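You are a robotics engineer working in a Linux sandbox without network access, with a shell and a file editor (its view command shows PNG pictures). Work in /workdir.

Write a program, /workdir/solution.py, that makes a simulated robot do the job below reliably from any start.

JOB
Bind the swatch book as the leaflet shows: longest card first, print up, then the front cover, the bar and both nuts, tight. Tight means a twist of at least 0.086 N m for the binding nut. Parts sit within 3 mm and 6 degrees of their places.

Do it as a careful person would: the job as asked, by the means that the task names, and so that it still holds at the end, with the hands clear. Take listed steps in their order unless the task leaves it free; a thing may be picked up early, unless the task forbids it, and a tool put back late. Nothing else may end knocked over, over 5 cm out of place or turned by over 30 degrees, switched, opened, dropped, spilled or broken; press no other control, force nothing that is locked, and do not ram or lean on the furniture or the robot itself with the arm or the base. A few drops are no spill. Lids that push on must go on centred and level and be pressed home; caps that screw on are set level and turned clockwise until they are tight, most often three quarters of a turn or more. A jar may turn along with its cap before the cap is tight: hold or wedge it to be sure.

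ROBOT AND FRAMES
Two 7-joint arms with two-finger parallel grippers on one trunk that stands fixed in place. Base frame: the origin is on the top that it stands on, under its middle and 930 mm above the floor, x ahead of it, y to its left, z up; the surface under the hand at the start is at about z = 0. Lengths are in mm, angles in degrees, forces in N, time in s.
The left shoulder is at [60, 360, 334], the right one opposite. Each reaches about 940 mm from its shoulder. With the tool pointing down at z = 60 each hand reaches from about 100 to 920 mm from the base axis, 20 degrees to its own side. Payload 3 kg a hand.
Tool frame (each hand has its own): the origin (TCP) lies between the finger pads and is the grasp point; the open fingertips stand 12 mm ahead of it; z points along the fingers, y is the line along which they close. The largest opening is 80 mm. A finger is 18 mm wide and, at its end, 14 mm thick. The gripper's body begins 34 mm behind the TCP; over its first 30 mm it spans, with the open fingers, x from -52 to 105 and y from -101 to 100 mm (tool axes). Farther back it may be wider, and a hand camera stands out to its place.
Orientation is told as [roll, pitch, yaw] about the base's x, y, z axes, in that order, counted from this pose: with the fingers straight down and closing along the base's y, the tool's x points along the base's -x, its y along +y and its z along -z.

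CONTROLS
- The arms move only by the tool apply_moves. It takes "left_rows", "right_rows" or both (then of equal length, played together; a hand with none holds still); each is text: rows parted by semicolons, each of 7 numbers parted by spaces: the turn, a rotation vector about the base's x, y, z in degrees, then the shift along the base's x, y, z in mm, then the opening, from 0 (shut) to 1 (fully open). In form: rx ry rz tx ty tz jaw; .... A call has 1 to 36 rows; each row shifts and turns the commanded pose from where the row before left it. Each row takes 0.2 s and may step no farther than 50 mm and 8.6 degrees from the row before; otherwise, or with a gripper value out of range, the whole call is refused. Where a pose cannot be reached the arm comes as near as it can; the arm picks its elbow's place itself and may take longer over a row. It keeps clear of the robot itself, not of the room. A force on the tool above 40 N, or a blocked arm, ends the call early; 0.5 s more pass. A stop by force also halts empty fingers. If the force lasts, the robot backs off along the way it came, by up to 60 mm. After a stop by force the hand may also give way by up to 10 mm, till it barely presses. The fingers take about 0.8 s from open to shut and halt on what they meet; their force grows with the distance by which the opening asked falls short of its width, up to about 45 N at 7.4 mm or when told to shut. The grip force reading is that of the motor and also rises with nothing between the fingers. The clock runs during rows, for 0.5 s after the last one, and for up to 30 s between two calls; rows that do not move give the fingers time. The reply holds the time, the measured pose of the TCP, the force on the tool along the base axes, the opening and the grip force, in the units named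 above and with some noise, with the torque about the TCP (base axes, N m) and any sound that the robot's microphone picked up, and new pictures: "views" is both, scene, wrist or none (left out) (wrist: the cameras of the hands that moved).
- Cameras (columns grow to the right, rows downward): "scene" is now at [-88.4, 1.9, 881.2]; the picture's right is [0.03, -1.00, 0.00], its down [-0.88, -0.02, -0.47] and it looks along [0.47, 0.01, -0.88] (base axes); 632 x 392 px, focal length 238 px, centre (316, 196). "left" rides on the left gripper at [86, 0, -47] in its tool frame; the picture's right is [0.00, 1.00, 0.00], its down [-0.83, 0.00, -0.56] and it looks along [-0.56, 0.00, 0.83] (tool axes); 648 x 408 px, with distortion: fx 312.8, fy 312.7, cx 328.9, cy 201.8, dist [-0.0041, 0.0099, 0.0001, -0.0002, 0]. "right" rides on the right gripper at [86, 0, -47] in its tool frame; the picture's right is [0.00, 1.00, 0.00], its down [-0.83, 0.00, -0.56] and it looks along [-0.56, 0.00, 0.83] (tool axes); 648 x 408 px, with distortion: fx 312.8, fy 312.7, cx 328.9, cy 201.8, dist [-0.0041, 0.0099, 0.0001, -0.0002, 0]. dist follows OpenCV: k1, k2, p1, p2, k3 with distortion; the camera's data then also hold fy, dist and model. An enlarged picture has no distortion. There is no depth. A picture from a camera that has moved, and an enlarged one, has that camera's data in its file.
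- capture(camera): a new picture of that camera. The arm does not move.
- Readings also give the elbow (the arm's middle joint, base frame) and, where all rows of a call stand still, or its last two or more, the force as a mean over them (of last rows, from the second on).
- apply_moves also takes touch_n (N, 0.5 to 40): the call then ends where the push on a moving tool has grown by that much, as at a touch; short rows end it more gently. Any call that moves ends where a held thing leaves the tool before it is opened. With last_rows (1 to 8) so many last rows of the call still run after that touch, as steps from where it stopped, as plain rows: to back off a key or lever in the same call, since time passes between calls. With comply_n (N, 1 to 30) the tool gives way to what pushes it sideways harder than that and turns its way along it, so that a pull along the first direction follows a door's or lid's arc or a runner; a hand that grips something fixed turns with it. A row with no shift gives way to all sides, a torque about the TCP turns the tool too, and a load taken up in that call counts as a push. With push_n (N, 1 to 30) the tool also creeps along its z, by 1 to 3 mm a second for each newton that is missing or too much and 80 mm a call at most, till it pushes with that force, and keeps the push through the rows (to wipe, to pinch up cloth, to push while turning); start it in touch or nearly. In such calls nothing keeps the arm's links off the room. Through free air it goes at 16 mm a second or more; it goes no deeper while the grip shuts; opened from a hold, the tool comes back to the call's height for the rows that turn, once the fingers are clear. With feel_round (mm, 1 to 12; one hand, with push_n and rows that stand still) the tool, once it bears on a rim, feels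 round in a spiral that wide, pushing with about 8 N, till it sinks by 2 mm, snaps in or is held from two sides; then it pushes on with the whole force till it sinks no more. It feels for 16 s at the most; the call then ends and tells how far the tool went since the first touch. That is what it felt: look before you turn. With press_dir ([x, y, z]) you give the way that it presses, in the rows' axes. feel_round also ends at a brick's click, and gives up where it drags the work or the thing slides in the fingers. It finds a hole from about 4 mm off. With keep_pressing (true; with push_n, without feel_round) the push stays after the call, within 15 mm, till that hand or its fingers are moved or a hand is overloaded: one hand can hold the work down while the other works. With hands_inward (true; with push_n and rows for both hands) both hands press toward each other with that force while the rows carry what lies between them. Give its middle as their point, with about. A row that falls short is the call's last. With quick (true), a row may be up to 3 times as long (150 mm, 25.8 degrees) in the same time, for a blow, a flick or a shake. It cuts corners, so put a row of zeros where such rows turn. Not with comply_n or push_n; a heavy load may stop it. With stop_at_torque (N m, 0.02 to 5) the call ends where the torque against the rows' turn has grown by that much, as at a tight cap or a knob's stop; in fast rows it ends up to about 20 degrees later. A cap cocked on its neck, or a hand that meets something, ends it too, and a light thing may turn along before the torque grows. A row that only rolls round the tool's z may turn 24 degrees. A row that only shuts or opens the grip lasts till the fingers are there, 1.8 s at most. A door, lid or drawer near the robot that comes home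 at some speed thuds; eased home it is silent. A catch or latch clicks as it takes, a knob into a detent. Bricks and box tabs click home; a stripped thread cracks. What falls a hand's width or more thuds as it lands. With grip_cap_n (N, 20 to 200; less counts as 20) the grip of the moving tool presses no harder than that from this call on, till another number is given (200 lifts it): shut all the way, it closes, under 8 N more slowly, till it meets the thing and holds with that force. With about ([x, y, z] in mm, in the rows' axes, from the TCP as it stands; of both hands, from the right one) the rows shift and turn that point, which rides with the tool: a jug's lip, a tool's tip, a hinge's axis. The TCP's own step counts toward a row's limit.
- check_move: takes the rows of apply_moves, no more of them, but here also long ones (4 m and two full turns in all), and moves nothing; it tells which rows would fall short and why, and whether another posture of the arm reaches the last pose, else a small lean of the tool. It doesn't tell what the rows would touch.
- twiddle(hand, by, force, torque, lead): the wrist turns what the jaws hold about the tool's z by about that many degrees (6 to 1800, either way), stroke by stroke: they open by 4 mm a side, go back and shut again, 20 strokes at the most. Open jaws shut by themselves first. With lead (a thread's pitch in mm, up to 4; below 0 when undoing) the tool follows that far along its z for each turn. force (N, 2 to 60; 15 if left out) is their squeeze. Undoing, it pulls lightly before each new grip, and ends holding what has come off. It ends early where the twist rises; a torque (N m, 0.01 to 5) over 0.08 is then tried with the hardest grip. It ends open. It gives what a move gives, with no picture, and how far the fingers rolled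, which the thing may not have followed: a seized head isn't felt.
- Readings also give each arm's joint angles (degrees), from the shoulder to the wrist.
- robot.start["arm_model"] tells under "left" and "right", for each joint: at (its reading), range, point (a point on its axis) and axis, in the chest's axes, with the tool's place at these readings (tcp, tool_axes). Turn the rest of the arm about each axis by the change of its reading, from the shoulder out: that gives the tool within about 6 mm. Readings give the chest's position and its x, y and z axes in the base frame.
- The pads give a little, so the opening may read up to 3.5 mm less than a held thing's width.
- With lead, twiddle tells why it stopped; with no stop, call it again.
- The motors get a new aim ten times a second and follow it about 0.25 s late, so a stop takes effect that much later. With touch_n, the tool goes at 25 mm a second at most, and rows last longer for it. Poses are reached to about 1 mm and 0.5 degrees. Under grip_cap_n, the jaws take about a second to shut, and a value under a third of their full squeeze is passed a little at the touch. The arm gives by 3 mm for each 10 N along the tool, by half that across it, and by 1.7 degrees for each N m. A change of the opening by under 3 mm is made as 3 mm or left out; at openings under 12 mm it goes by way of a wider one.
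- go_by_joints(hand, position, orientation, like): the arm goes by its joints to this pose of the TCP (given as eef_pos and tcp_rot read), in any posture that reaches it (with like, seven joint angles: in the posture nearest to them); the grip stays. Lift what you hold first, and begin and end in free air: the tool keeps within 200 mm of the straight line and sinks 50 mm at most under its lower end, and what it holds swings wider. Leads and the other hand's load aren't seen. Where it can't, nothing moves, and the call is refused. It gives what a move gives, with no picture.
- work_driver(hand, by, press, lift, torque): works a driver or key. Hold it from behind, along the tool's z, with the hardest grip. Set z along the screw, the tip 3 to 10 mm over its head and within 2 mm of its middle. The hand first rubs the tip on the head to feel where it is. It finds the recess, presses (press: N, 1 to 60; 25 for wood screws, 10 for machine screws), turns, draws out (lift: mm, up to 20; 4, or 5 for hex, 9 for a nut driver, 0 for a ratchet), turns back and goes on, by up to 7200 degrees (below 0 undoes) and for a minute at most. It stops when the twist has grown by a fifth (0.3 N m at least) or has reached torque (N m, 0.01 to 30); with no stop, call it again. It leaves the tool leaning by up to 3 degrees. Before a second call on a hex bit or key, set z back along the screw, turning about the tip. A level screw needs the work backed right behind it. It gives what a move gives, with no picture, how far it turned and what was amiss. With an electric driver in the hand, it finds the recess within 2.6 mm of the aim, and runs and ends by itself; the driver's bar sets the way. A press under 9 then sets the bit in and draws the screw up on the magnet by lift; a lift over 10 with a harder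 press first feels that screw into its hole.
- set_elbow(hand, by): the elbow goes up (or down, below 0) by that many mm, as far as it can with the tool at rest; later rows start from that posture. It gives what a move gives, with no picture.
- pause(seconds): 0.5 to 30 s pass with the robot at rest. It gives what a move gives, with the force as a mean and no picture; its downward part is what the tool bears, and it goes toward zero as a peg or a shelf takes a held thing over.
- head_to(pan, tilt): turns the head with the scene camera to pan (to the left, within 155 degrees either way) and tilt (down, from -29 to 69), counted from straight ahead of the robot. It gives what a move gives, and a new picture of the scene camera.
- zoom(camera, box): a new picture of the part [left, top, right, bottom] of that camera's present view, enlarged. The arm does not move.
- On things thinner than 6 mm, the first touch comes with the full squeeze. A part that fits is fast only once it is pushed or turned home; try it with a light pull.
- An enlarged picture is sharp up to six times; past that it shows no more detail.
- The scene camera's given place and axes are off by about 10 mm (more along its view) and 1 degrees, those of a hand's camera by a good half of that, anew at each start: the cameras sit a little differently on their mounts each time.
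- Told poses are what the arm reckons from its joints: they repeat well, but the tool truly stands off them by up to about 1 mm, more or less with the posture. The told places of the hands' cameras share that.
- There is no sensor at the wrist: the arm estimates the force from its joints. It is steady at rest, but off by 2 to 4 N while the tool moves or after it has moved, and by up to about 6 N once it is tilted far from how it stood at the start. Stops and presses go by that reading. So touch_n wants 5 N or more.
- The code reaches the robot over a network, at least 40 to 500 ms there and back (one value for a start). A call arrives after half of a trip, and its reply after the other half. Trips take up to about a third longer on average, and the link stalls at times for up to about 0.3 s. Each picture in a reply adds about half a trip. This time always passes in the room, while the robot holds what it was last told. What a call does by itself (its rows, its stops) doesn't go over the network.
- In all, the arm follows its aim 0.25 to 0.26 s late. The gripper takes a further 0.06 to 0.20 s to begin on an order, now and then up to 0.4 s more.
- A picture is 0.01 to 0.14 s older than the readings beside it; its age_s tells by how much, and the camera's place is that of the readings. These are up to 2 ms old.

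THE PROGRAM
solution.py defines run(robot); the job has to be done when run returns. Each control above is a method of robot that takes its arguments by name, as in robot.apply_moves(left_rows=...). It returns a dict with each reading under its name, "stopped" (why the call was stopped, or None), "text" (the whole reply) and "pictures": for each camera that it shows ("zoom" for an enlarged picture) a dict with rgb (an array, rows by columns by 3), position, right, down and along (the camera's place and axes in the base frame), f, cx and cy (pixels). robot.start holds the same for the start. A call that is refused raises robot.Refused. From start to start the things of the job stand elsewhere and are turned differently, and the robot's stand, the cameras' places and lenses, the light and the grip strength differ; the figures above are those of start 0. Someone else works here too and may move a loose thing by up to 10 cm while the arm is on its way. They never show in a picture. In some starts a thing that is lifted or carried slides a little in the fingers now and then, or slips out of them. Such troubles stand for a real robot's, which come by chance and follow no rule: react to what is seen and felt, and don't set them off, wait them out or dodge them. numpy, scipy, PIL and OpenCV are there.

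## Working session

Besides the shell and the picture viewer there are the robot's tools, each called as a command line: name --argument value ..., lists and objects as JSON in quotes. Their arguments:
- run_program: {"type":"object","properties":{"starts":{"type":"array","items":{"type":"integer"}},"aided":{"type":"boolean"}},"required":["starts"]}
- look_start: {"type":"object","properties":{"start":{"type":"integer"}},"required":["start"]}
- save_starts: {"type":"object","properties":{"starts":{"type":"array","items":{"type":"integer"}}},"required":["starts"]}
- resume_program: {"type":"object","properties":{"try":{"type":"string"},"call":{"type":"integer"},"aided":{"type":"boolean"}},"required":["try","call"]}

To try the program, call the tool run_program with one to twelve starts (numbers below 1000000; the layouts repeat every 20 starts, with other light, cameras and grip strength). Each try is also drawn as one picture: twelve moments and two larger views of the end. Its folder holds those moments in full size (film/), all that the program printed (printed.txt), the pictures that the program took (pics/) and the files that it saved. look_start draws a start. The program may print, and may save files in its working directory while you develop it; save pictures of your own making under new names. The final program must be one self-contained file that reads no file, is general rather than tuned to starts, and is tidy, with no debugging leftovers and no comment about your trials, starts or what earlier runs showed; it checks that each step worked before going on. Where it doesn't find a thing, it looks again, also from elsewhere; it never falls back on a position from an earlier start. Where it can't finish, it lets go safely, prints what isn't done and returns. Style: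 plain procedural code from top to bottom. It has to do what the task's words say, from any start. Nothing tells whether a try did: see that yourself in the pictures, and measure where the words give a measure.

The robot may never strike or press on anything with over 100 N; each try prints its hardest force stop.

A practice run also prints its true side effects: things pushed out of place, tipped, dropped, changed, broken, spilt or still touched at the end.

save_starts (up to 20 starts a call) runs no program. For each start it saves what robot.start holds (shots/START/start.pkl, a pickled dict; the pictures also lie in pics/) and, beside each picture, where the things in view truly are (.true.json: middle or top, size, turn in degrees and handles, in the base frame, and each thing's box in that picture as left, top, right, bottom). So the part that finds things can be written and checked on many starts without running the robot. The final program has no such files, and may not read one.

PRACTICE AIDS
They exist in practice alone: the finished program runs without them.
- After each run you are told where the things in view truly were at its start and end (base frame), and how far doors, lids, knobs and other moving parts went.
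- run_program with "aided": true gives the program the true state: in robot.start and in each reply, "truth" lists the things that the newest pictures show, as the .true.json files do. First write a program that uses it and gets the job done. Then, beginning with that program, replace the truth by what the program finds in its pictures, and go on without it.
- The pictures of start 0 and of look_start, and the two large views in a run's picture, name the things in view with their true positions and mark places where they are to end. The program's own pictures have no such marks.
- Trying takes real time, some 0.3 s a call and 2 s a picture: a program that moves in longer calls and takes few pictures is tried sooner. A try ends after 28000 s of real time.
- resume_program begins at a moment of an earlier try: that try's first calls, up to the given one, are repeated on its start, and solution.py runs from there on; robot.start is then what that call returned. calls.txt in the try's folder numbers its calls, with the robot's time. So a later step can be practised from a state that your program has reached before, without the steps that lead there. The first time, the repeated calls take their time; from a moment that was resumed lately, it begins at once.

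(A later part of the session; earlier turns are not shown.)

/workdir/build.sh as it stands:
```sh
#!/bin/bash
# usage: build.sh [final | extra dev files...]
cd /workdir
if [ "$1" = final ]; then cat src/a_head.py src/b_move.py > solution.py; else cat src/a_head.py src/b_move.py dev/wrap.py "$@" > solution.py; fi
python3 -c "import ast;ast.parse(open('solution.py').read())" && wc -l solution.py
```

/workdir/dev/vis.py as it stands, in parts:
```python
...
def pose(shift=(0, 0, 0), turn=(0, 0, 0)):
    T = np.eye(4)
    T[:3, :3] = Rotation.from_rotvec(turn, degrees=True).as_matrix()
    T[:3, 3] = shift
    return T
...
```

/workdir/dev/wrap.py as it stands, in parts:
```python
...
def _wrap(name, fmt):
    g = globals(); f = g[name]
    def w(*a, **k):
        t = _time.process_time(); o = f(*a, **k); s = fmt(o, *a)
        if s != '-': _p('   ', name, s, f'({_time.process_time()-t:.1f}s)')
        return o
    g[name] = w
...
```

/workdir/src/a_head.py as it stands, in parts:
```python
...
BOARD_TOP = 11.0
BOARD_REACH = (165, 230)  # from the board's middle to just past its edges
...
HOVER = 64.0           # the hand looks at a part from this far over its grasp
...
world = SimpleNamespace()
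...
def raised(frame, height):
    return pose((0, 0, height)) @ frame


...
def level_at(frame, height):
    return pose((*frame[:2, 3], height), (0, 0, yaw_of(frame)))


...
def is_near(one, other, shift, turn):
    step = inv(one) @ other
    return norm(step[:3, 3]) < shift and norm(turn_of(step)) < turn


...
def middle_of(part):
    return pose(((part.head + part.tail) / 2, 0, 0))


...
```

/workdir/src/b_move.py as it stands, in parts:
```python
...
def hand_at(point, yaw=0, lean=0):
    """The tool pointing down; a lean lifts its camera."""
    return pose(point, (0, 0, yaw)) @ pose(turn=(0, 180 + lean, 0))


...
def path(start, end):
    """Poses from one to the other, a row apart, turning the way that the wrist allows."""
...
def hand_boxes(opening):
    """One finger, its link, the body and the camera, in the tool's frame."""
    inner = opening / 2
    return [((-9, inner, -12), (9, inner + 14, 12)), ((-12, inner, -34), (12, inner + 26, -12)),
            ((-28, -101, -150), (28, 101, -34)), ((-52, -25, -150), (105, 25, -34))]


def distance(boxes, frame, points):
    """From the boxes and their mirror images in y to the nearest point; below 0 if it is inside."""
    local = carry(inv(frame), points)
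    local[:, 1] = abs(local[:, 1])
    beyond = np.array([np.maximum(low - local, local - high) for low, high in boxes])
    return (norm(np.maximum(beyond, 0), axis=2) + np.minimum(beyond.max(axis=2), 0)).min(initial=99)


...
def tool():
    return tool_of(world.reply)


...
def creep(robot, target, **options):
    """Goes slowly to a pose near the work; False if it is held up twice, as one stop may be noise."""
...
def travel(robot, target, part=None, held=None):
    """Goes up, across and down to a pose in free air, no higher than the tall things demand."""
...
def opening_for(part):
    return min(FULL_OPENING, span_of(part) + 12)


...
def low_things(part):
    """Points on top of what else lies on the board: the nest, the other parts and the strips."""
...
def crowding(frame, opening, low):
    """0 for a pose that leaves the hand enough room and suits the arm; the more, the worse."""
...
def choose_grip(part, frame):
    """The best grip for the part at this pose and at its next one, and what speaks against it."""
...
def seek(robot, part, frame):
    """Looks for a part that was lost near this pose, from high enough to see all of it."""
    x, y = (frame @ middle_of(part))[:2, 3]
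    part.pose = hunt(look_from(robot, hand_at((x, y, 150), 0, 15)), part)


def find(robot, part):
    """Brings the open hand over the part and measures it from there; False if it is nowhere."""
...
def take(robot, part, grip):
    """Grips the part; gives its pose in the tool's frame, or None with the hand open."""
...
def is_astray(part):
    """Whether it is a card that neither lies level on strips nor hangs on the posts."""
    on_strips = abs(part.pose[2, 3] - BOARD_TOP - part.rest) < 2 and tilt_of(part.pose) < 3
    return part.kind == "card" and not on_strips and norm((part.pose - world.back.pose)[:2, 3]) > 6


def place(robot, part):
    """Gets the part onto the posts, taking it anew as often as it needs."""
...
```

```bash
cd /workdir && cat src/b_move.py
```

```text
# ---------------------------------------------------------------- the hand's shape and paths

def hand_at(point, yaw=0, lean=0):
    """The tool pointing down; a lean lifts its camera."""
    return pose(point, (0, 0, yaw)) @ pose(turn=(0, 180 + lean, 0))


def bearing(frame):
    """The direction from the shoulder to the tool, which is the middle of the wrist's range."""
    return np.degrees(np.arctan2(frame[1, 3] - SHOULDER[1], frame[0, 3] - SHOULDER[0]))


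def wrist_turn(frame):
    return (np.degrees(np.arctan2(-frame[0, 1], frame[1, 1])) - bearing(frame) + 180) % 360 - 180


def wrist_reach(frame):
    """How far the wrist is from the shoulder's axis; too near it, the arm folds onto itself."""
    return norm(carry(frame, (0, 0, -207))[:2] - SHOULDER)


def path(start, end):
    """Poses from one to the other, a row apart, turning the way that the wrist allows."""
    swing = wrist_turn(end) + bearing(end) - wrist_turn(start) - bearing(start)
    tilt = turn_of(pose(turn=(0, 0, -swing)) @ end @ inv(start))
    shift = (end - start)[:3, 3]
    count = int(max(norm(shift) / 40, np.hypot(swing, norm(tilt)) / 8)) + 1
    return [pose(start[:3, 3] + t * shift, (0, 0, t * swing)) @ pose(turn=t * tilt)
            @ pose(turn=turn_of(start)) for t in np.linspace(0, 1, count + 1)]


def hand_boxes(opening):
    """One finger, its link, the body and the camera, in the tool's frame."""
    inner = opening / 2
    return [((-9, inner, -12), (9, inner + 14, 12)), ((-12, inner, -34), (12, inner + 26, -12)),
            ((-28, -101, -150), (28, 101, -34)), ((-52, -25, -150), (105, 25, -34))]


def distance(boxes, frame, points):
    """From the boxes and their mirror images in y to the nearest point; below 0 if it is inside."""
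    local = carry(inv(frame), points)
    local[:, 1] = abs(local[:, 1])
    beyond = np.array([np.maximum(low - local, local - high) for low, high in boxes])
    return (norm(np.maximum(beyond, 0), axis=2) + np.minimum(beyond.max(axis=2), 0)).min(initial=99)


def fingertip_height(frame, opening):
    outer = opening / 2 + 14
    return carry(frame, grid((-9, 9), (-outer, outer), 12))[..., 2].min()


def is_clear(frame, part=None, held=None):
    """Whether the hand, and the part if one is held, keep off the tall things."""
    room = distance(hand_boxes(FULL_OPENING), frame, world.tall)
    if held is not None:
        outline = ((part.tail, 0, -part.thick), (part.head, part.width / 2, 0))
        room = min(room, distance([outline], frame @ held, world.tall))
    return room > 12


# ---------------------------------------------------------------- commands

def tool():
    return tool_of(world.reply)


def rows_of(frames, opening):
    return [" ".join(f"{number:.3f}" for number in (*turn_of(after @ inv(before)),
                                                    *(after - before)[:3, 3], opening / FULL_OPENING))
            for before, after in zip(frames, frames[1:])]


def play(robot, frames, **options):
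    """Leads the right hand through the poses; False if it was stopped."""
    rows = rows_of(frames, world.opening)
    for first in range(0, len(rows), 36):
        world.reply = robot.apply_moves(right_rows=";".join(rows[first:first + 36]), **options)
        if world.reply["stopped"]:
            return False
    return True


def look(robot):
    play(robot, [tool()] * 2, views="wrist")
    return make_view(world.reply)


def set_opening(robot, opening, **options):
    world.opening = opening
    play(robot, [tool()] * 2, **options)


def creep(robot, target, **options):
    """Goes slowly to a pose near the work; False if it is held up twice, as one stop may be noise."""
    for _ in range(2):
        play(robot, path(tool(), target), touch_n=TOUCH, **options)
        if is_near(tool(), target, 2, 180):
            return True
        if "left the tool" in (world.reply["stopped"] or ""):
            break
    return False


def travel(robot, target, part=None, held=None):
    """Goes up, across and down to a pose in free air, no higher than the tall things demand."""
    start = tool()
    for height in max(start[2, 3], target[2, 3]) + np.arange(0, 200, 15):
        corners = [raised(start, height - start[2, 3]), raised(target, height - target[2, 3])]
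        if all(is_clear(frame, part, held) for frame in path(*corners)[1:-1]):
            break
    frames = path(start, corners[0]) if corners[0][2, 3] > start[2, 3] + 3 else []
    frames += path(frames[-1] if frames else start, corners[1] if height > target[2, 3] + 3 else target)
    if height > target[2, 3] + 3:
        frames += path(corners[1], target)
    return play(robot, frames)


# ---------------------------------------------------------------- taking stock

def look_from(robot, station):
    travel(robot, station)
    return look(robot)


def lookout_at(x, y):
    return hand_at((x, y, LOOKOUT_HEIGHT), 0, 15)


def lookouts():
    """High places from which the camera sees the board and what lies around it."""
    x, y = world.zone[:2, 3]
    return [lookout_at(x + dx, y + dy) for dx, dy in ((-50, 0), (0, -130), (0, 130), (80, 0))]


def park_left_hand(robot):
    start = pose(robot.start["left_eef_pos"])
    shift = LEFT_PARK - start[:3, 3]
    frames = [pose(t * shift) for t in np.linspace(0, 1, int(norm(shift) / 45) + 2)]
    world.reply = robot.apply_moves(left_rows=";".join(rows_of(frames, FULL_OPENING)))
    return not world.reply["stopped"]


def survey(robot):
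    """Finds the kit, calibrates the camera on it and maps the tall things around it."""
    for lookout in lookouts():
        view = look_from(robot, lookout)
        for part in [world.back] + world.parts:
            part.pose = detect(view, part)
        cards = [p.pose @ middle_of(p) for p in world.parts if p.kind == "card" and p.pose is not None]
        if world.back.pose is None or len(cards) < 5:
            continue
        world.zone = pose((*np.mean(cards, axis=0)[:2, 3], BOARD_TOP))
        x, y = (world.back.pose @ middle_of(world.back))[:2, 3]
        triples = [[look_from(robot, lookout_at(x + ahead + dx, y + left + dy))
                    for dx, dy in ((0, 0), (-60, -35), (-60, 35))]
                   for ahead, left in ((150, -130), (150, 130), (55, 0))]
        views = [look_from(robot, hand_at((x + 55, y, 110), yaw)) for yaw in (180, 90, 0)]
        if calibrate(triples[-1] + views):
            world.tall = np.unique(np.vstack([tall_things(triple) for triple in triples]), axis=0)
            frame = track(views[-1], world.back, world.back.pose, [LEVEL])
            if frame is not None:
                world.back.pose = level_at(frame, world.back.pose[2, 3])
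                for part in world.parts:
                    if part.kind == "card" and part.pose is not None:
                        part.home = part.pose @ middle_of(part)
                return True
    return False


# ---------------------------------------------------------------- taking a part

def seat_of(part):
    return world.back.pose @ part.seat


def length_of(part):
    return part.head - part.tail


def span_of(part):
    """The width between the fingers: the bar is held by its ends, the others across."""
    return length_of(part) if part.kind == "bar" else part.width


def opening_for(part):
    return min(FULL_OPENING, span_of(part) + 12)


def is_held(part):
    return -4 < world.reply["right_grip_width"] - span_of(part) < 2


def grips(part):
    """The ways to hold the part, the best first, as poses of the tool in the part's frame."""
    if part.kind == "nut":
        return [hand_at((0, 0, 2.5), yaw) for yaw in (0, -30, 30, -60, 60, 90, 120, 150)]
    if part.kind == "bar":
        return [hand_at((0, 0, 5.5), yaw, lean) for yaw in (90, -90) for lean in (0, 10, 20)]
    places = [10, 0, *np.linspace(part.tail + 8, part.head - 8, 8)]
    return [hand_at((x, 0, 4), yaw, lean) for x in places for yaw in (0, 180) for lean in (0, 20)]


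def is_between_holes(grip):
    """Only then is a part held steadily enough for threading."""
    return abs(grip[0, 3]) < 12


def release_pose(part, grip):
    """Where the part is let go: as low on the posts as the fingers and the thread allow."""
    seat = seat_of(part)
    if part.kind == "nut":
        return raised(seat, NUT_TRAVEL - 1)
    stack_top = seat[2, 3] - part.thick
    return raised(seat, max(0, stack_top + 1 - fingertip_height(seat @ grip, span_of(part))))


def rest_for(part):
    """Where the part can be laid down; for a card, free strips with room for the best grip."""
    rests = [card.home @ inv(middle_of(part)) for card in world.parts
             if part.kind == "card" and card.home is not None and (card.done or card is part)
             and length_of(card) < 1.4 * length_of(part)]
    return min(rests, default=part.pose, key=lambda rest: (
        not is_clear(rest @ grips(part)[0]), is_near(rest, part.pose, 20, 20), norm(rest - part.pose)))


def low_things(part):
    """Points on top of what else lies on the board: the nest, the other parts and the strips."""
    back = world.back
    nest = grid(np.arange(back.tail - NEST, back.head + NEST, 3),
                np.linspace(-1, 1, 20) * (back.width / 2 + NEST))
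    points = [carry(back.pose, nest)]
    for other in world.parts:
        if other is not part and other.pose is not None:
            points.append(carry(other.pose, other.face))
        if other.home is not None:
            xs = np.add.outer((-0.3 * length_of(other), 0.3 * length_of(other)), (-4, 0, 4))
            points.append(carry(other.home, grid(xs, np.arange(-16, 17, 4), -other.thick)))
    return np.vstack([group.reshape(-1, 3) for group in points])


def crowding(frame, opening, low):
    """0 for a pose that leaves the hand enough room and suits the arm; the more, the worse."""
    boxes = hand_boxes(opening)
    shortfalls = [1 - distance(boxes, frame, world.tall) / 16,
                  1 - distance(boxes[1:], frame, low) / 3,
                  1 - distance(boxes, frame, carry(world.back.pose, world.back.posts)) / 3,
                  8 - wrist_reach(frame) / 40,
                  abs(wrist_turn(frame)) / 5 - 30]
    return 4 * np.maximum(shortfalls, 0).sum()


def lift_needed(part, frame, low):
    """How much higher than this pose the fingertips must stay to keep off what lies under them."""
    opening = opening_for(part)
    x, y, z = carry(inv(frame), low).T
    under = (abs(x) < 11) & (abs(y) > span_of(part) / 2 - 3) & (abs(y) < opening / 2 + 16)
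    floor = BOARD_TOP if part.pose[2, 3] - part.thick > BOARD_TOP / 2 else 0
    return max(0, floor + 0.5 - fingertip_height(frame, opening), 12.5 - z[under].min(initial=99))


def choose_grip(part, frame):
    """The best grip for the part at this pose and at its next one, and what speaks against it."""
    low, rest, opening = low_things(part), rest_for(part), opening_for(part)
    choices = []
    for rank, grip in enumerate(grips(part)):
        lift = lift_needed(part, frame @ grip, low)
        grip = raised(grip, min(lift, 6))
        goal = release_pose(part, grip) if is_between_holes(grip) else rest
        cost = crowding(frame @ grip, opening, low) + crowding(goal @ grip, opening, low)
        cost += sum(is_near(frame @ grip, failed, 12, 20) for failed in part.failures)
        cost += lift / 12 + max(0, lift - 6) + (goal is rest) / 2 + rank / 60
        choices.append((grip, cost))
    return min(choices, key=lambda choice: choice[1])


def seek(robot, part, frame):
    """Looks for a part that was lost near this pose, from high enough to see all of it."""
    x, y = (frame @ middle_of(part))[:2, 3]
    part.pose = hunt(look_from(robot, hand_at((x, y, 150), 0, 15)), part)


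def find(robot, part):
    """Brings the open hand over the part and measures it from there; False if it is nowhere."""
    world.opening = opening_for(part)
    for lookout in [None] + lookouts():
        if lookout is not None:
            part.pose = detect(look_from(robot, lookout), part)
        for _ in range(3):
            if part.pose is None:
                break
            hover = raised(part.pose @ choose_grip(part, part.pose)[0], HOVER)
            view = look_from(robot, raised(hover, max(0, BOARD_TOP + 10 + HOVER - hover[2, 3])))
            frame = track(view, part, part.pose)
            if frame is not None:
                part.pose = frame
                return True
            seek(robot, part, part.pose)
    return False


def shove(robot, part):
    """Pushes a hemmed-in card lengthwise with shut fingers, to where it can be gripped."""
    low = low_things(part)
    plans = []
    for shift in (*range(-200, -30, 20), *range(40, 201, 20)):
        goal = level_at(part.pose @ pose((shift, 0, 0)), BOARD_TOP + part.thick)
        cost = choose_grip(part, goal)[1] + abs(shift) / 300
        cost += max(0, abs((goal @ middle_of(part) - world.zone)[0, 3]) - BOARD_REACH[0] + 30)
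        behind = part.pose @ pose((part.tail - 18 if shift > 0 else part.head + 18, 0, 0))
        behind = level_at(behind, max(BOARD_TOP + 1, behind[2, 3] - part.thick - 2))
        for turn in (0, 90, 180, 270):
            stroke = [behind @ hand_at((x, 0, 12), turn) for x in (0, shift + 9 * np.sign(shift))]
            against = sum(crowding(frame, 0, low) - min(0, distance(hand_boxes(0), frame, low))
                          for frame in path(*stroke))
            against += sum(is_near(stroke[0], failed, 12, 180) for failed in part.failures)
            plans.append((cost + against, stroke))
    start, finish = min(plans, key=lambda plan: plan[0])[1]
    world.opening = 0
    travel(robot, raised(start, HOVER))
    if not (creep(robot, start) and creep(robot, finish)):
        part.failures.append(start)
    creep(robot, raised(tool(), HOVER))
    world.opening = opening_for(part)
    seek(robot, part, pose((tool() - raised(start, HOVER))[:3, 3]) @ part.pose)


def take(robot, part, grip):
    """Grips the part; gives its pose in the tool's frame, or None with the hand open."""
    grasp = part.pose @ grip
    over = raised(grasp, tool()[2, 3] - grasp[2, 3])
    if not is_near(tool(), over, 3, 3):
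        travel(robot, over)
    arrived = creep(robot, grasp)
    frame = track(look(robot), part, part.pose)
    if frame is not None:
        if not is_near(frame @ grip, grasp, 3, 5):
            part.pose = frame
            return None
        if arrived:
            held = inv(tool()) @ frame
            set_opening(robot, 0, grip_cap_n=20)
            if is_held(part):
                return held
            set_opening(robot, opening_for(part))
    part.failures.append(grasp)
    return None


# ---------------------------------------------------------------- putting it on the posts

def measure_held(robot, part, held):
    """The part's pose in the tool's frame as the camera sees it now, or None."""
    view = look(robot)
    if not is_held(part):
        return None
    frame = best_fit(view, part, [view.tool @ held], [LEVEL, LOOSE])
    if frame is None or not is_near(frame, view.tool @ held, 1, 1.5):
        slides = [pose((x, 0, z), (0, swing, 0)) for swing in (0, -6, 6, -12, 12, -18, 18)
                  for z in (0, 3, -3, 6) for x in sorted(range(-10, 11, 2), key=abs)]
        frame = best_fit(view, part, [view.tool @ slide @ held for slide in slides], [CLOSE])
        frame = best_fit(view, part, [frame], [CLOSE])
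    return None if frame is None else inv(view.tool) @ frame


def over_tips(part, target, gap):
    """The pose above the target at which the part's underside is so far over the posts' tips."""
    return level_at(target, world.back.pose[2, 3] + POST_HEIGHT + part.thick + gap)


def bring(robot, part, held, target):
    """Lifts the part and carries it to above the target; gives what measure_held then does."""
    above = over_tips(part, target, 10)
    rise = above[2, 3] - (tool() @ held)[2, 3]
    if rise > 5:
        creep(robot, raised(tool(), rise))
    if is_held(part):
        travel(robot, above @ inv(held), part, held)
    return measure_held(robot, part, held)


def lay_down(robot, part, held):
    """Lays the part at a resting place, unless it has fallen, and looks where it is. Ends open."""
    rest = rest_for(part)
    if is_held(part):
        seen = bring(robot, part, held, rest)
        held = held if seen is None else seen
    if is_held(part):
        creep(robot, raised(rest, 0.5) @ inv(held))
    set_opening(robot, opening_for(part))
    seek(robot, part, tool() @ held)


def slide_down(robot, part, held, target):
    """Lowers the held part along the posts, feeling its way where it catches."""
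    if not creep(robot, target @ inv(held)) and is_held(part):
        play(robot, [tool()] * 5, push_n=5, feel_round=2, press_dir=[0, 0, -1])
    seen = measure_held(robot, part, held)
    if seen is None:
        return False
    frame = tool() @ seen
    return frame[2, 3] < target[2, 3] + 2.5 and tilt_of(frame) < 5


def thread(robot, part, held):
    """Carries the part to the posts and slides it on; if that fails, lays it down. Ends open."""
    seat = seat_of(part)
    for _ in range(6):
        seen = bring(robot, part, held, seat)
        if seen is None:
            break
        held = seen
        if not is_near(tool() @ held, over_tips(part, seat, 10), 2.5, 2):
            continue
        stages = [over_tips(part, seat, -7), release_pose(part, inv(held))]
        if stages[0][2, 3] < stages[1][2, 3] + 3:
            del stages[0]
        if all(slide_down(robot, part, held, stage) for stage in stages):
            set_opening(robot, opening_for(part))
            part.pose = raised(seat, NUT_TRAVEL if part.kind == "nut" else 0)
            return
        if not is_held(part):
            break
    lay_down(robot, part, held)


def is_on_posts(part):
    """Whether a flat part lies at its seat, or a nut stands on its post."""
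    offset = inv(seat_of(part)) @ part.pose
    aside, height, turn = norm(offset[:2, 3]), offset[2, 3], abs(yaw_of(offset))
    if part.kind == "nut":
        return aside < 4 and -2 < height < NUT_TRAVEL + 2 and tilt_of(offset) < 6
    if part.kind == "bar":
        turn = min(turn, 180 - turn)
    return aside < 2.2 and abs(height) < 2 and max(turn, tilt_of(offset)) < 3


def is_astray(part):
    """Whether it is a card that neither lies level on strips nor hangs on the posts."""
    on_strips = abs(part.pose[2, 3] - BOARD_TOP - part.rest) < 2 and tilt_of(part.pose) < 3
    return part.kind == "card" and not on_strips and norm((part.pose - world.back.pose)[:2, 3]) > 6


def place(robot, part):
    """Gets the part onto the posts, taking it anew as often as it needs."""
    for _ in range(12):
        if not find(robot, part):
            return False
        if is_on_posts(part):
            if part.kind == "card":
                offset = (part.pose - world.back.pose)[:2, 3]
                world.back.pose[:2, 3] += offset - np.clip(offset, -0.4, 0.4)
            return True
        grip, cost = choose_grip(part, part.pose)
        if cost > 2.5 and is_astray(part):
            shove(robot, part)
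            continue
        held = take(robot, part, grip)
        if held is not None and is_between_holes(grip):
            thread(robot, part, held)
        elif held is not None:
            lay_down(robot, part, held)
    return False


def tighten(robot, part):
    """Screws the nut down; True once it has stopped at the full torque and sits on the bar."""
    seat = seat_of(part)
    grip = grips(part)[0]
    world.opening = opening_for(part)
    resisted = False
    for _ in range(9):
        guess = raised(seat, part.pose[2, 3] - seat[2, 3])
        view = look_from(robot, raised(guess @ grip, HOVER))
        frame = best_fit(view, part, [guess, seat, raised(seat, NUT_TRAVEL / 2)], [ON_POST])
        if frame is None:
            if not place(robot, part):
                return False
            continue
        part.pose = frame
        height = frame[2, 3] - seat[2, 3]
        if resisted and height < 1.5:
            return True
        resisted = False
        if creep(robot, raised(seat, max(0, height)) @ grip, grip_cap_n=200):
            world.reply = robot.twiddle(hand="right", by=1800, force=40, torque=TORQUE, lead=LEAD)
            resisted = "torque asked for" in (world.reply["stopped"] or "")
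    return False


# ---------------------------------------------------------------- the job

def bind(robot):
    """Fits the parts in order; a nut is done only when it is still tight with both on."""
    if not (park_left_hand(robot) and survey(robot)):
        return
    nuts = [part for part in world.parts if part.kind == "nut"]
    for part in world.parts:
        if not place(robot, part) or (part.kind == "nut" and not tighten(robot, part)):
            return
        part.done = part.kind != "nut"
    for part in nuts:
        part.done = tighten(robot, part)


def withdraw(robot):
    """Sets down whatever the hand still holds, and takes the hand up and clear."""
    if world.opening == 0:
        creep(robot, raised(tool(), BOARD_TOP + 13 - tool()[2, 3]))
        set_opening(robot, min(FULL_OPENING, world.reply["right_grip_width"] + 12))
    play(robot, path(tool(), raised(tool(), max(0, 250 - tool()[2, 3]))))


def run(robot):
    world.reply = robot.start
    world.opening = FULL_OPENING
    world.mount = told_mount(robot.start)
    world.zone = pose((370, 0, BOARD_TOP))
    world.board = np.array(BOARD_COLOUR)
    world.tall = np.zeros((0, 3))
    world.back, world.parts = make_kit()
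    for step in (bind, withdraw):
        try:
            step(robot)
        except robot.Refused as refusal:
            print("The robot refused a call:", refusal)
    left = [part.name for part in world.parts if not part.done]
    print("Not done: " + ", ".join(left) if left else "The book is bound and both nuts are tight.")
```

```bash
cd /workdir && cat dev/wrap.py dev/stats.py dev/ct.sh dev/drops.py dev/endlook.py
```

```text
# ======== development wrapper
import pickle, time as _time
np.set_printoptions(precision=1, suppress=True, linewidth=200)
_LOG = []; _T = open('trace.txt', 'w')
def _p(*a): print(*a, file=_T, flush=True)
def _f(m):
    if m is None: return 'None'
    e = Rotation.from_matrix(m[:3, :3] if m[2, 2] > 0 else (m @ pose(turn=(0, 180, 0)))[:3, :3]).as_euler('xyz', degrees=True)
    return f'{m[:3,3]} {e}'
class _Proxy:
    def __init__(s, r): s.r = r; s.start = r.start; s.Refused = r.Refused; s.seen = {}
    def __getattr__(s, name):
        def call(**k):
            o = getattr(s.r, name)(**k)
            d = {a: b for a, b in o.items() if a != 'text'}
            if 'right' in (o.get('pictures') or {}):
                pic = dict(o['pictures']['right']); pic['rgb'] = cv2.imencode('.png', np.asarray(pic['rgb']))[1]; d['pictures'] = {'right': pic}
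            _LOG.append((name, k, d))
            n = sum(len(v.split(';')) for a, v in k.items() if a.endswith('rows'))
            snd = [l for l in o['text'].split('\n') if 'sound' in l or 'hear' in l or 'rolled' in l or 'first touch' in l]
            if 'right_eef_pos' in o:
                _p(f"#{len(_LOG)} {o['time_s']:.1f} {name[:7]} {n or ''}", {a: b for a, b in k.items() if not a.endswith('rows') and a not in ('camera','hand')} or '', o['right_eef_pos'], o['right_tcp_rot'], 'F', o['right_force'], 'w', o['right_grip_width'], (o['stopped'] or '')[:110], snd or '')
            else: _p(f'#{len(_LOG)}', name, list(o))
            world.truth = o.get('truth') or getattr(world, 'truth', [])
            return o
        return call
def _truth(part):
    n = part.name.replace(' card', ' sample card')
    return ' '.join(f"T{t['centre']} {t['yaw']} {t.get('tilt')}" for t in getattr(world, 'truth', []) if t['name'] == n or (part.kind in ('nut', 'bar') and part.kind in t['name']))
def _wrap(name, fmt):
    g = globals(); f = g[name]
    def w(*a, **k):
        t = _time.process_time(); o = f(*a, **k); s = fmt(o, *a)
        if s != '-': _p('   ', name, s, f'({_time.process_time()-t:.1f}s)')
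        return o
    g[name] = w
_mid = lambda p, o: _f(None if o is None else o @ middle_of(p))
_wrap('track', lambda o, v, p, *a: f'{p.name} {_mid(p,o)} {_truth(p)}')
_wrap('hunt', lambda o, v, p, *a: f'{p.name} {_mid(p,o)} {_truth(p)}')
_wrap('choose_grip', lambda o, p, f: f'{_f(o[0])} cost {o[1]:.2f}' if f is p.pose else '-')
_wrap('shove', lambda o, r, p: f'SHOVED {p.name} {_mid(p,p.pose)}')
_wrap('lay_down', lambda o, r, p, h: f'LAID {p.name} {_mid(p,p.pose)}')
_wrap('measure_held', lambda o, r, p, h: _f(None if o is None else inv(o)))
_wrap('calibrate', lambda o, v: o)
_wrap('place', lambda o, r, p: f'=========== {p.name} {o} book {_f(world.back.pose)}')
_wrap('tighten', lambda o, r, p: f'=========== {p.name} {o} {_f(p.pose)} {_truth(p)}')
_run = run
def run(robot):
    p = _Proxy(robot)
    try: _run(p)
    except _Stop: pass
    finally:
        pickle.dump(dict(log=_LOG, start=robot.start, world=dict(world.__dict__)), open('log.pkl', 'wb'))
        print('calls', len(_LOG), 'time', _LOG[-1][2].get('time_s'))
class _Stop(Exception): pass
"""per part: grips / measure_held calls / touch stops / feel_round, and odd events"""
import sys,re,glob
for f in sorted(sum([glob.glob(f'/workdir/runs/{a}*/trace.txt') for a in sys.argv[1:]],[])):
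    out=[];g=m=s=fr=0;odd=[]
    for l in open(f):
        g+="grip_cap_n': 20}" in l; m+='measure_held' in l; s+='changed by as much' in l; fr+='feel_round' in l
        if 'left the tool' in l: odd.append('SLIP@'+l.split()[0])
        elif 'stopped' in l and not re.search('changed by as much|it sank',l): odd.append(l.split()[0]+' '+l[l.index('stopped'):][:70].strip())
        if 'hunt ' in l: odd.append('hunt')
        k=re.search(r'place =+ (\w+) .*?(True|False)',l)
        if k: out.append(f"{k[1][:3]} {g}/{m}/{s}"+(f'/f{fr}' if fr else '')+('' if k[2]=='True' else '!')); g=m=s=fr=0
        if 'tighten ===' in l:
            if 'False' in l or s: out.append(f'tight s{s}'+('!' if 'False' in l else ''))
            g=m=s=fr=0
    print(f.split('/')[-2],' '.join(out),'|',' '.join(odd[:8]))
#!/bin/bash
# compact trace
sed -E 's/stopped in row . .right hand.: the force on the tool.*/STOP/; s/apply_m //; s/\{.views.: .wrist.\}/LOOK/; s/\{.touch_n.: 8.0\}/T/; s/ \([0-9.]+s\)$//; s/ +/ /g' "$@" | cut -c1-170
# practice only: opens the fingers somewhere on the way to the posts, to exercise the recovery; no tightening
_rng = None; _dropped = []; _PROB = 0.9
_thread = thread
def thread(robot, part, held):
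    world.cur = part
    try: return _thread(robot, part, held)
    finally: world.cur = None
_play = play
def play(robot, frames, **o):
    global _rng
    if _rng is None: _rng = np.random.default_rng(int(abs(robot.start['right_eef_pos'][1]) * 10) + int(robot.start['pictures']['right']['rgb'].sum() % 1000))
    step = (frames[-1] - frames[0])[:3, 3]
    cur = getattr(world, 'cur', None)
    if cur is not None and world.opening == 0 and norm(step[:2]) > 15 and _dropped.count(cur.name) < 1:
        _dropped.append(cur.name)
        if _rng.random() < _PROB and cur.kind != 'nut':
            t = min(1, 0.15 + _rng.random() * 1.0)
            goal = frames[int(t * (len(frames) - 1))].copy(); goal[:3, 3] = frames[0][:3, 3] + t * step
            _play(robot, path(frames[0], goal))
            _p('DROP', cur.name, f'{t:.2f}')
            robot.apply_moves(right_rows=f'0 0 0 0 0 0 {min(80, span_of(cur) + 8) / 80};' * 2 + f'0 0 0 0 0 0 {min(80, span_of(cur) + 8) / 80}')
            world.reply = robot.apply_moves(right_rows=f'0 0 0 0 0 0 {span_of(cur) * 0.6 / 80}', views='wrist')
            _p('DROPPED', _truth(cur))
            return False
    return _play(robot, frames, **o)
def tighten(robot, part): return True
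_place = place
def place(robot, part):
    if part.name == "purple card": raise _Stop
    return _place(robot, part)
_withdraw = withdraw
def withdraw(robot):
    _withdraw(robot)
    for _ in range(2):
        look(robot); _p('END', _truth(world.parts[-1])); robot.pause(seconds=10)
```

```bash
cd /workdir && cp -r src /tmp/src_021 && python3 - <<'EOF'
import re
s = open('src/b_move.py').read()
a = s.index('def shove(robot, part):')
b = s.index('def take(robot, part, grip):')
new = '''def plan_shove(part, cost):
    """A stroke that pushes a card on the bare board along a free lane to a cheaper grip, or None."""
    if part.kind != "card" or not is_near(part.pose, level_at(part.pose, BOARD_TOP + part.thick), 2, 4):
        return None
    low, best = low_things(part), None
    for shift in (*range(-200, -30, 20), *range(40, 201, 20)):
        lane = ((part.tail + min(shift, 0), 0, -99), (part.head + max(shift, 0), part.width / 2, 99))
        goal = part.pose @ pose((shift, 0, 0))
        off_centre = abs(goal @ middle_of(part) - world.zone)[:2, 3]
        if distance([lane], part.pose, low) < -2 or any(off_centre + 30 > BOARD_REACH):
            continue
        there = choose_grip(part, goal)[1] + abs(shift) / 300
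        behind = part.pose @ pose((part.tail - 18 if shift > 0 else part.head + 18, 0, 0))
        for turn in (0, 90, 180, 270):
            stroke = [level_at(behind, BOARD_TOP + 1) @ hand_at((x, 0, 12), turn)
                      for x in (0, shift + 9 * np.sign(shift))]
            against = sum(crowding(frame, 0, low) - min(0, distance(hand_boxes(0), frame, low))
                          for frame in path(*stroke))
            if there + against < cost:
                cost, best = there + against, stroke
    return best


def shove(robot, part, start, finish):
    """Makes the stroke with shut fingers and looks where the card has got to."""
    world.opening = 0
    travel(robot, raised(start, HOVER))
    if creep(robot, start):
        creep(robot, finish)
    creep(robot, raised(tool(), HOVER))
    world.opening = opening_for(part)
    seek(robot, part, pose((tool() - raised(start, HOVER))[:3, 3]) @ part.pose)


'''
s = s[:a] + new + s[b:]
a = s.index('def is_astray(part):')
b = s.index('def place(robot, part):')
s = s[:a] + s[b:]
s = s.replace('''    for _ in range(12):
        if not find(robot, part):''', '''    shoves = 0
    for _ in range(12):
        if not find(robot, part):''')
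s = s.replace('''        if cost > 2.5 and is_astray(part):
            shove(robot, part)
            continue
''', '''        stroke = plan_shove(part, cost) if cost > 2.5 and shoves < 2 else None
        if stroke is not None:
            shove(robot, part, *stroke)
            shoves += 1
            continue
''')
open('src/b_move.py', 'w').write(s)
w = open('dev/wrap.py').read()
w = w.replace("_wrap('shove', lambda o, r, p: ", "_wrap('shove', lambda o, r, p, *a: ")
open('dev/wrap.py', 'w').write(w)
EOF
./build.sh dev/endlook.py; nproc; free -g | head -2; df -h /workdir | tail -1
```

```text
1113 solution.py
2
               total        used        free      shared  buff/cache   available
Mem:               3           0           3           0           0           3
/dev/vda        252G  2.5G   79G   4% /
```

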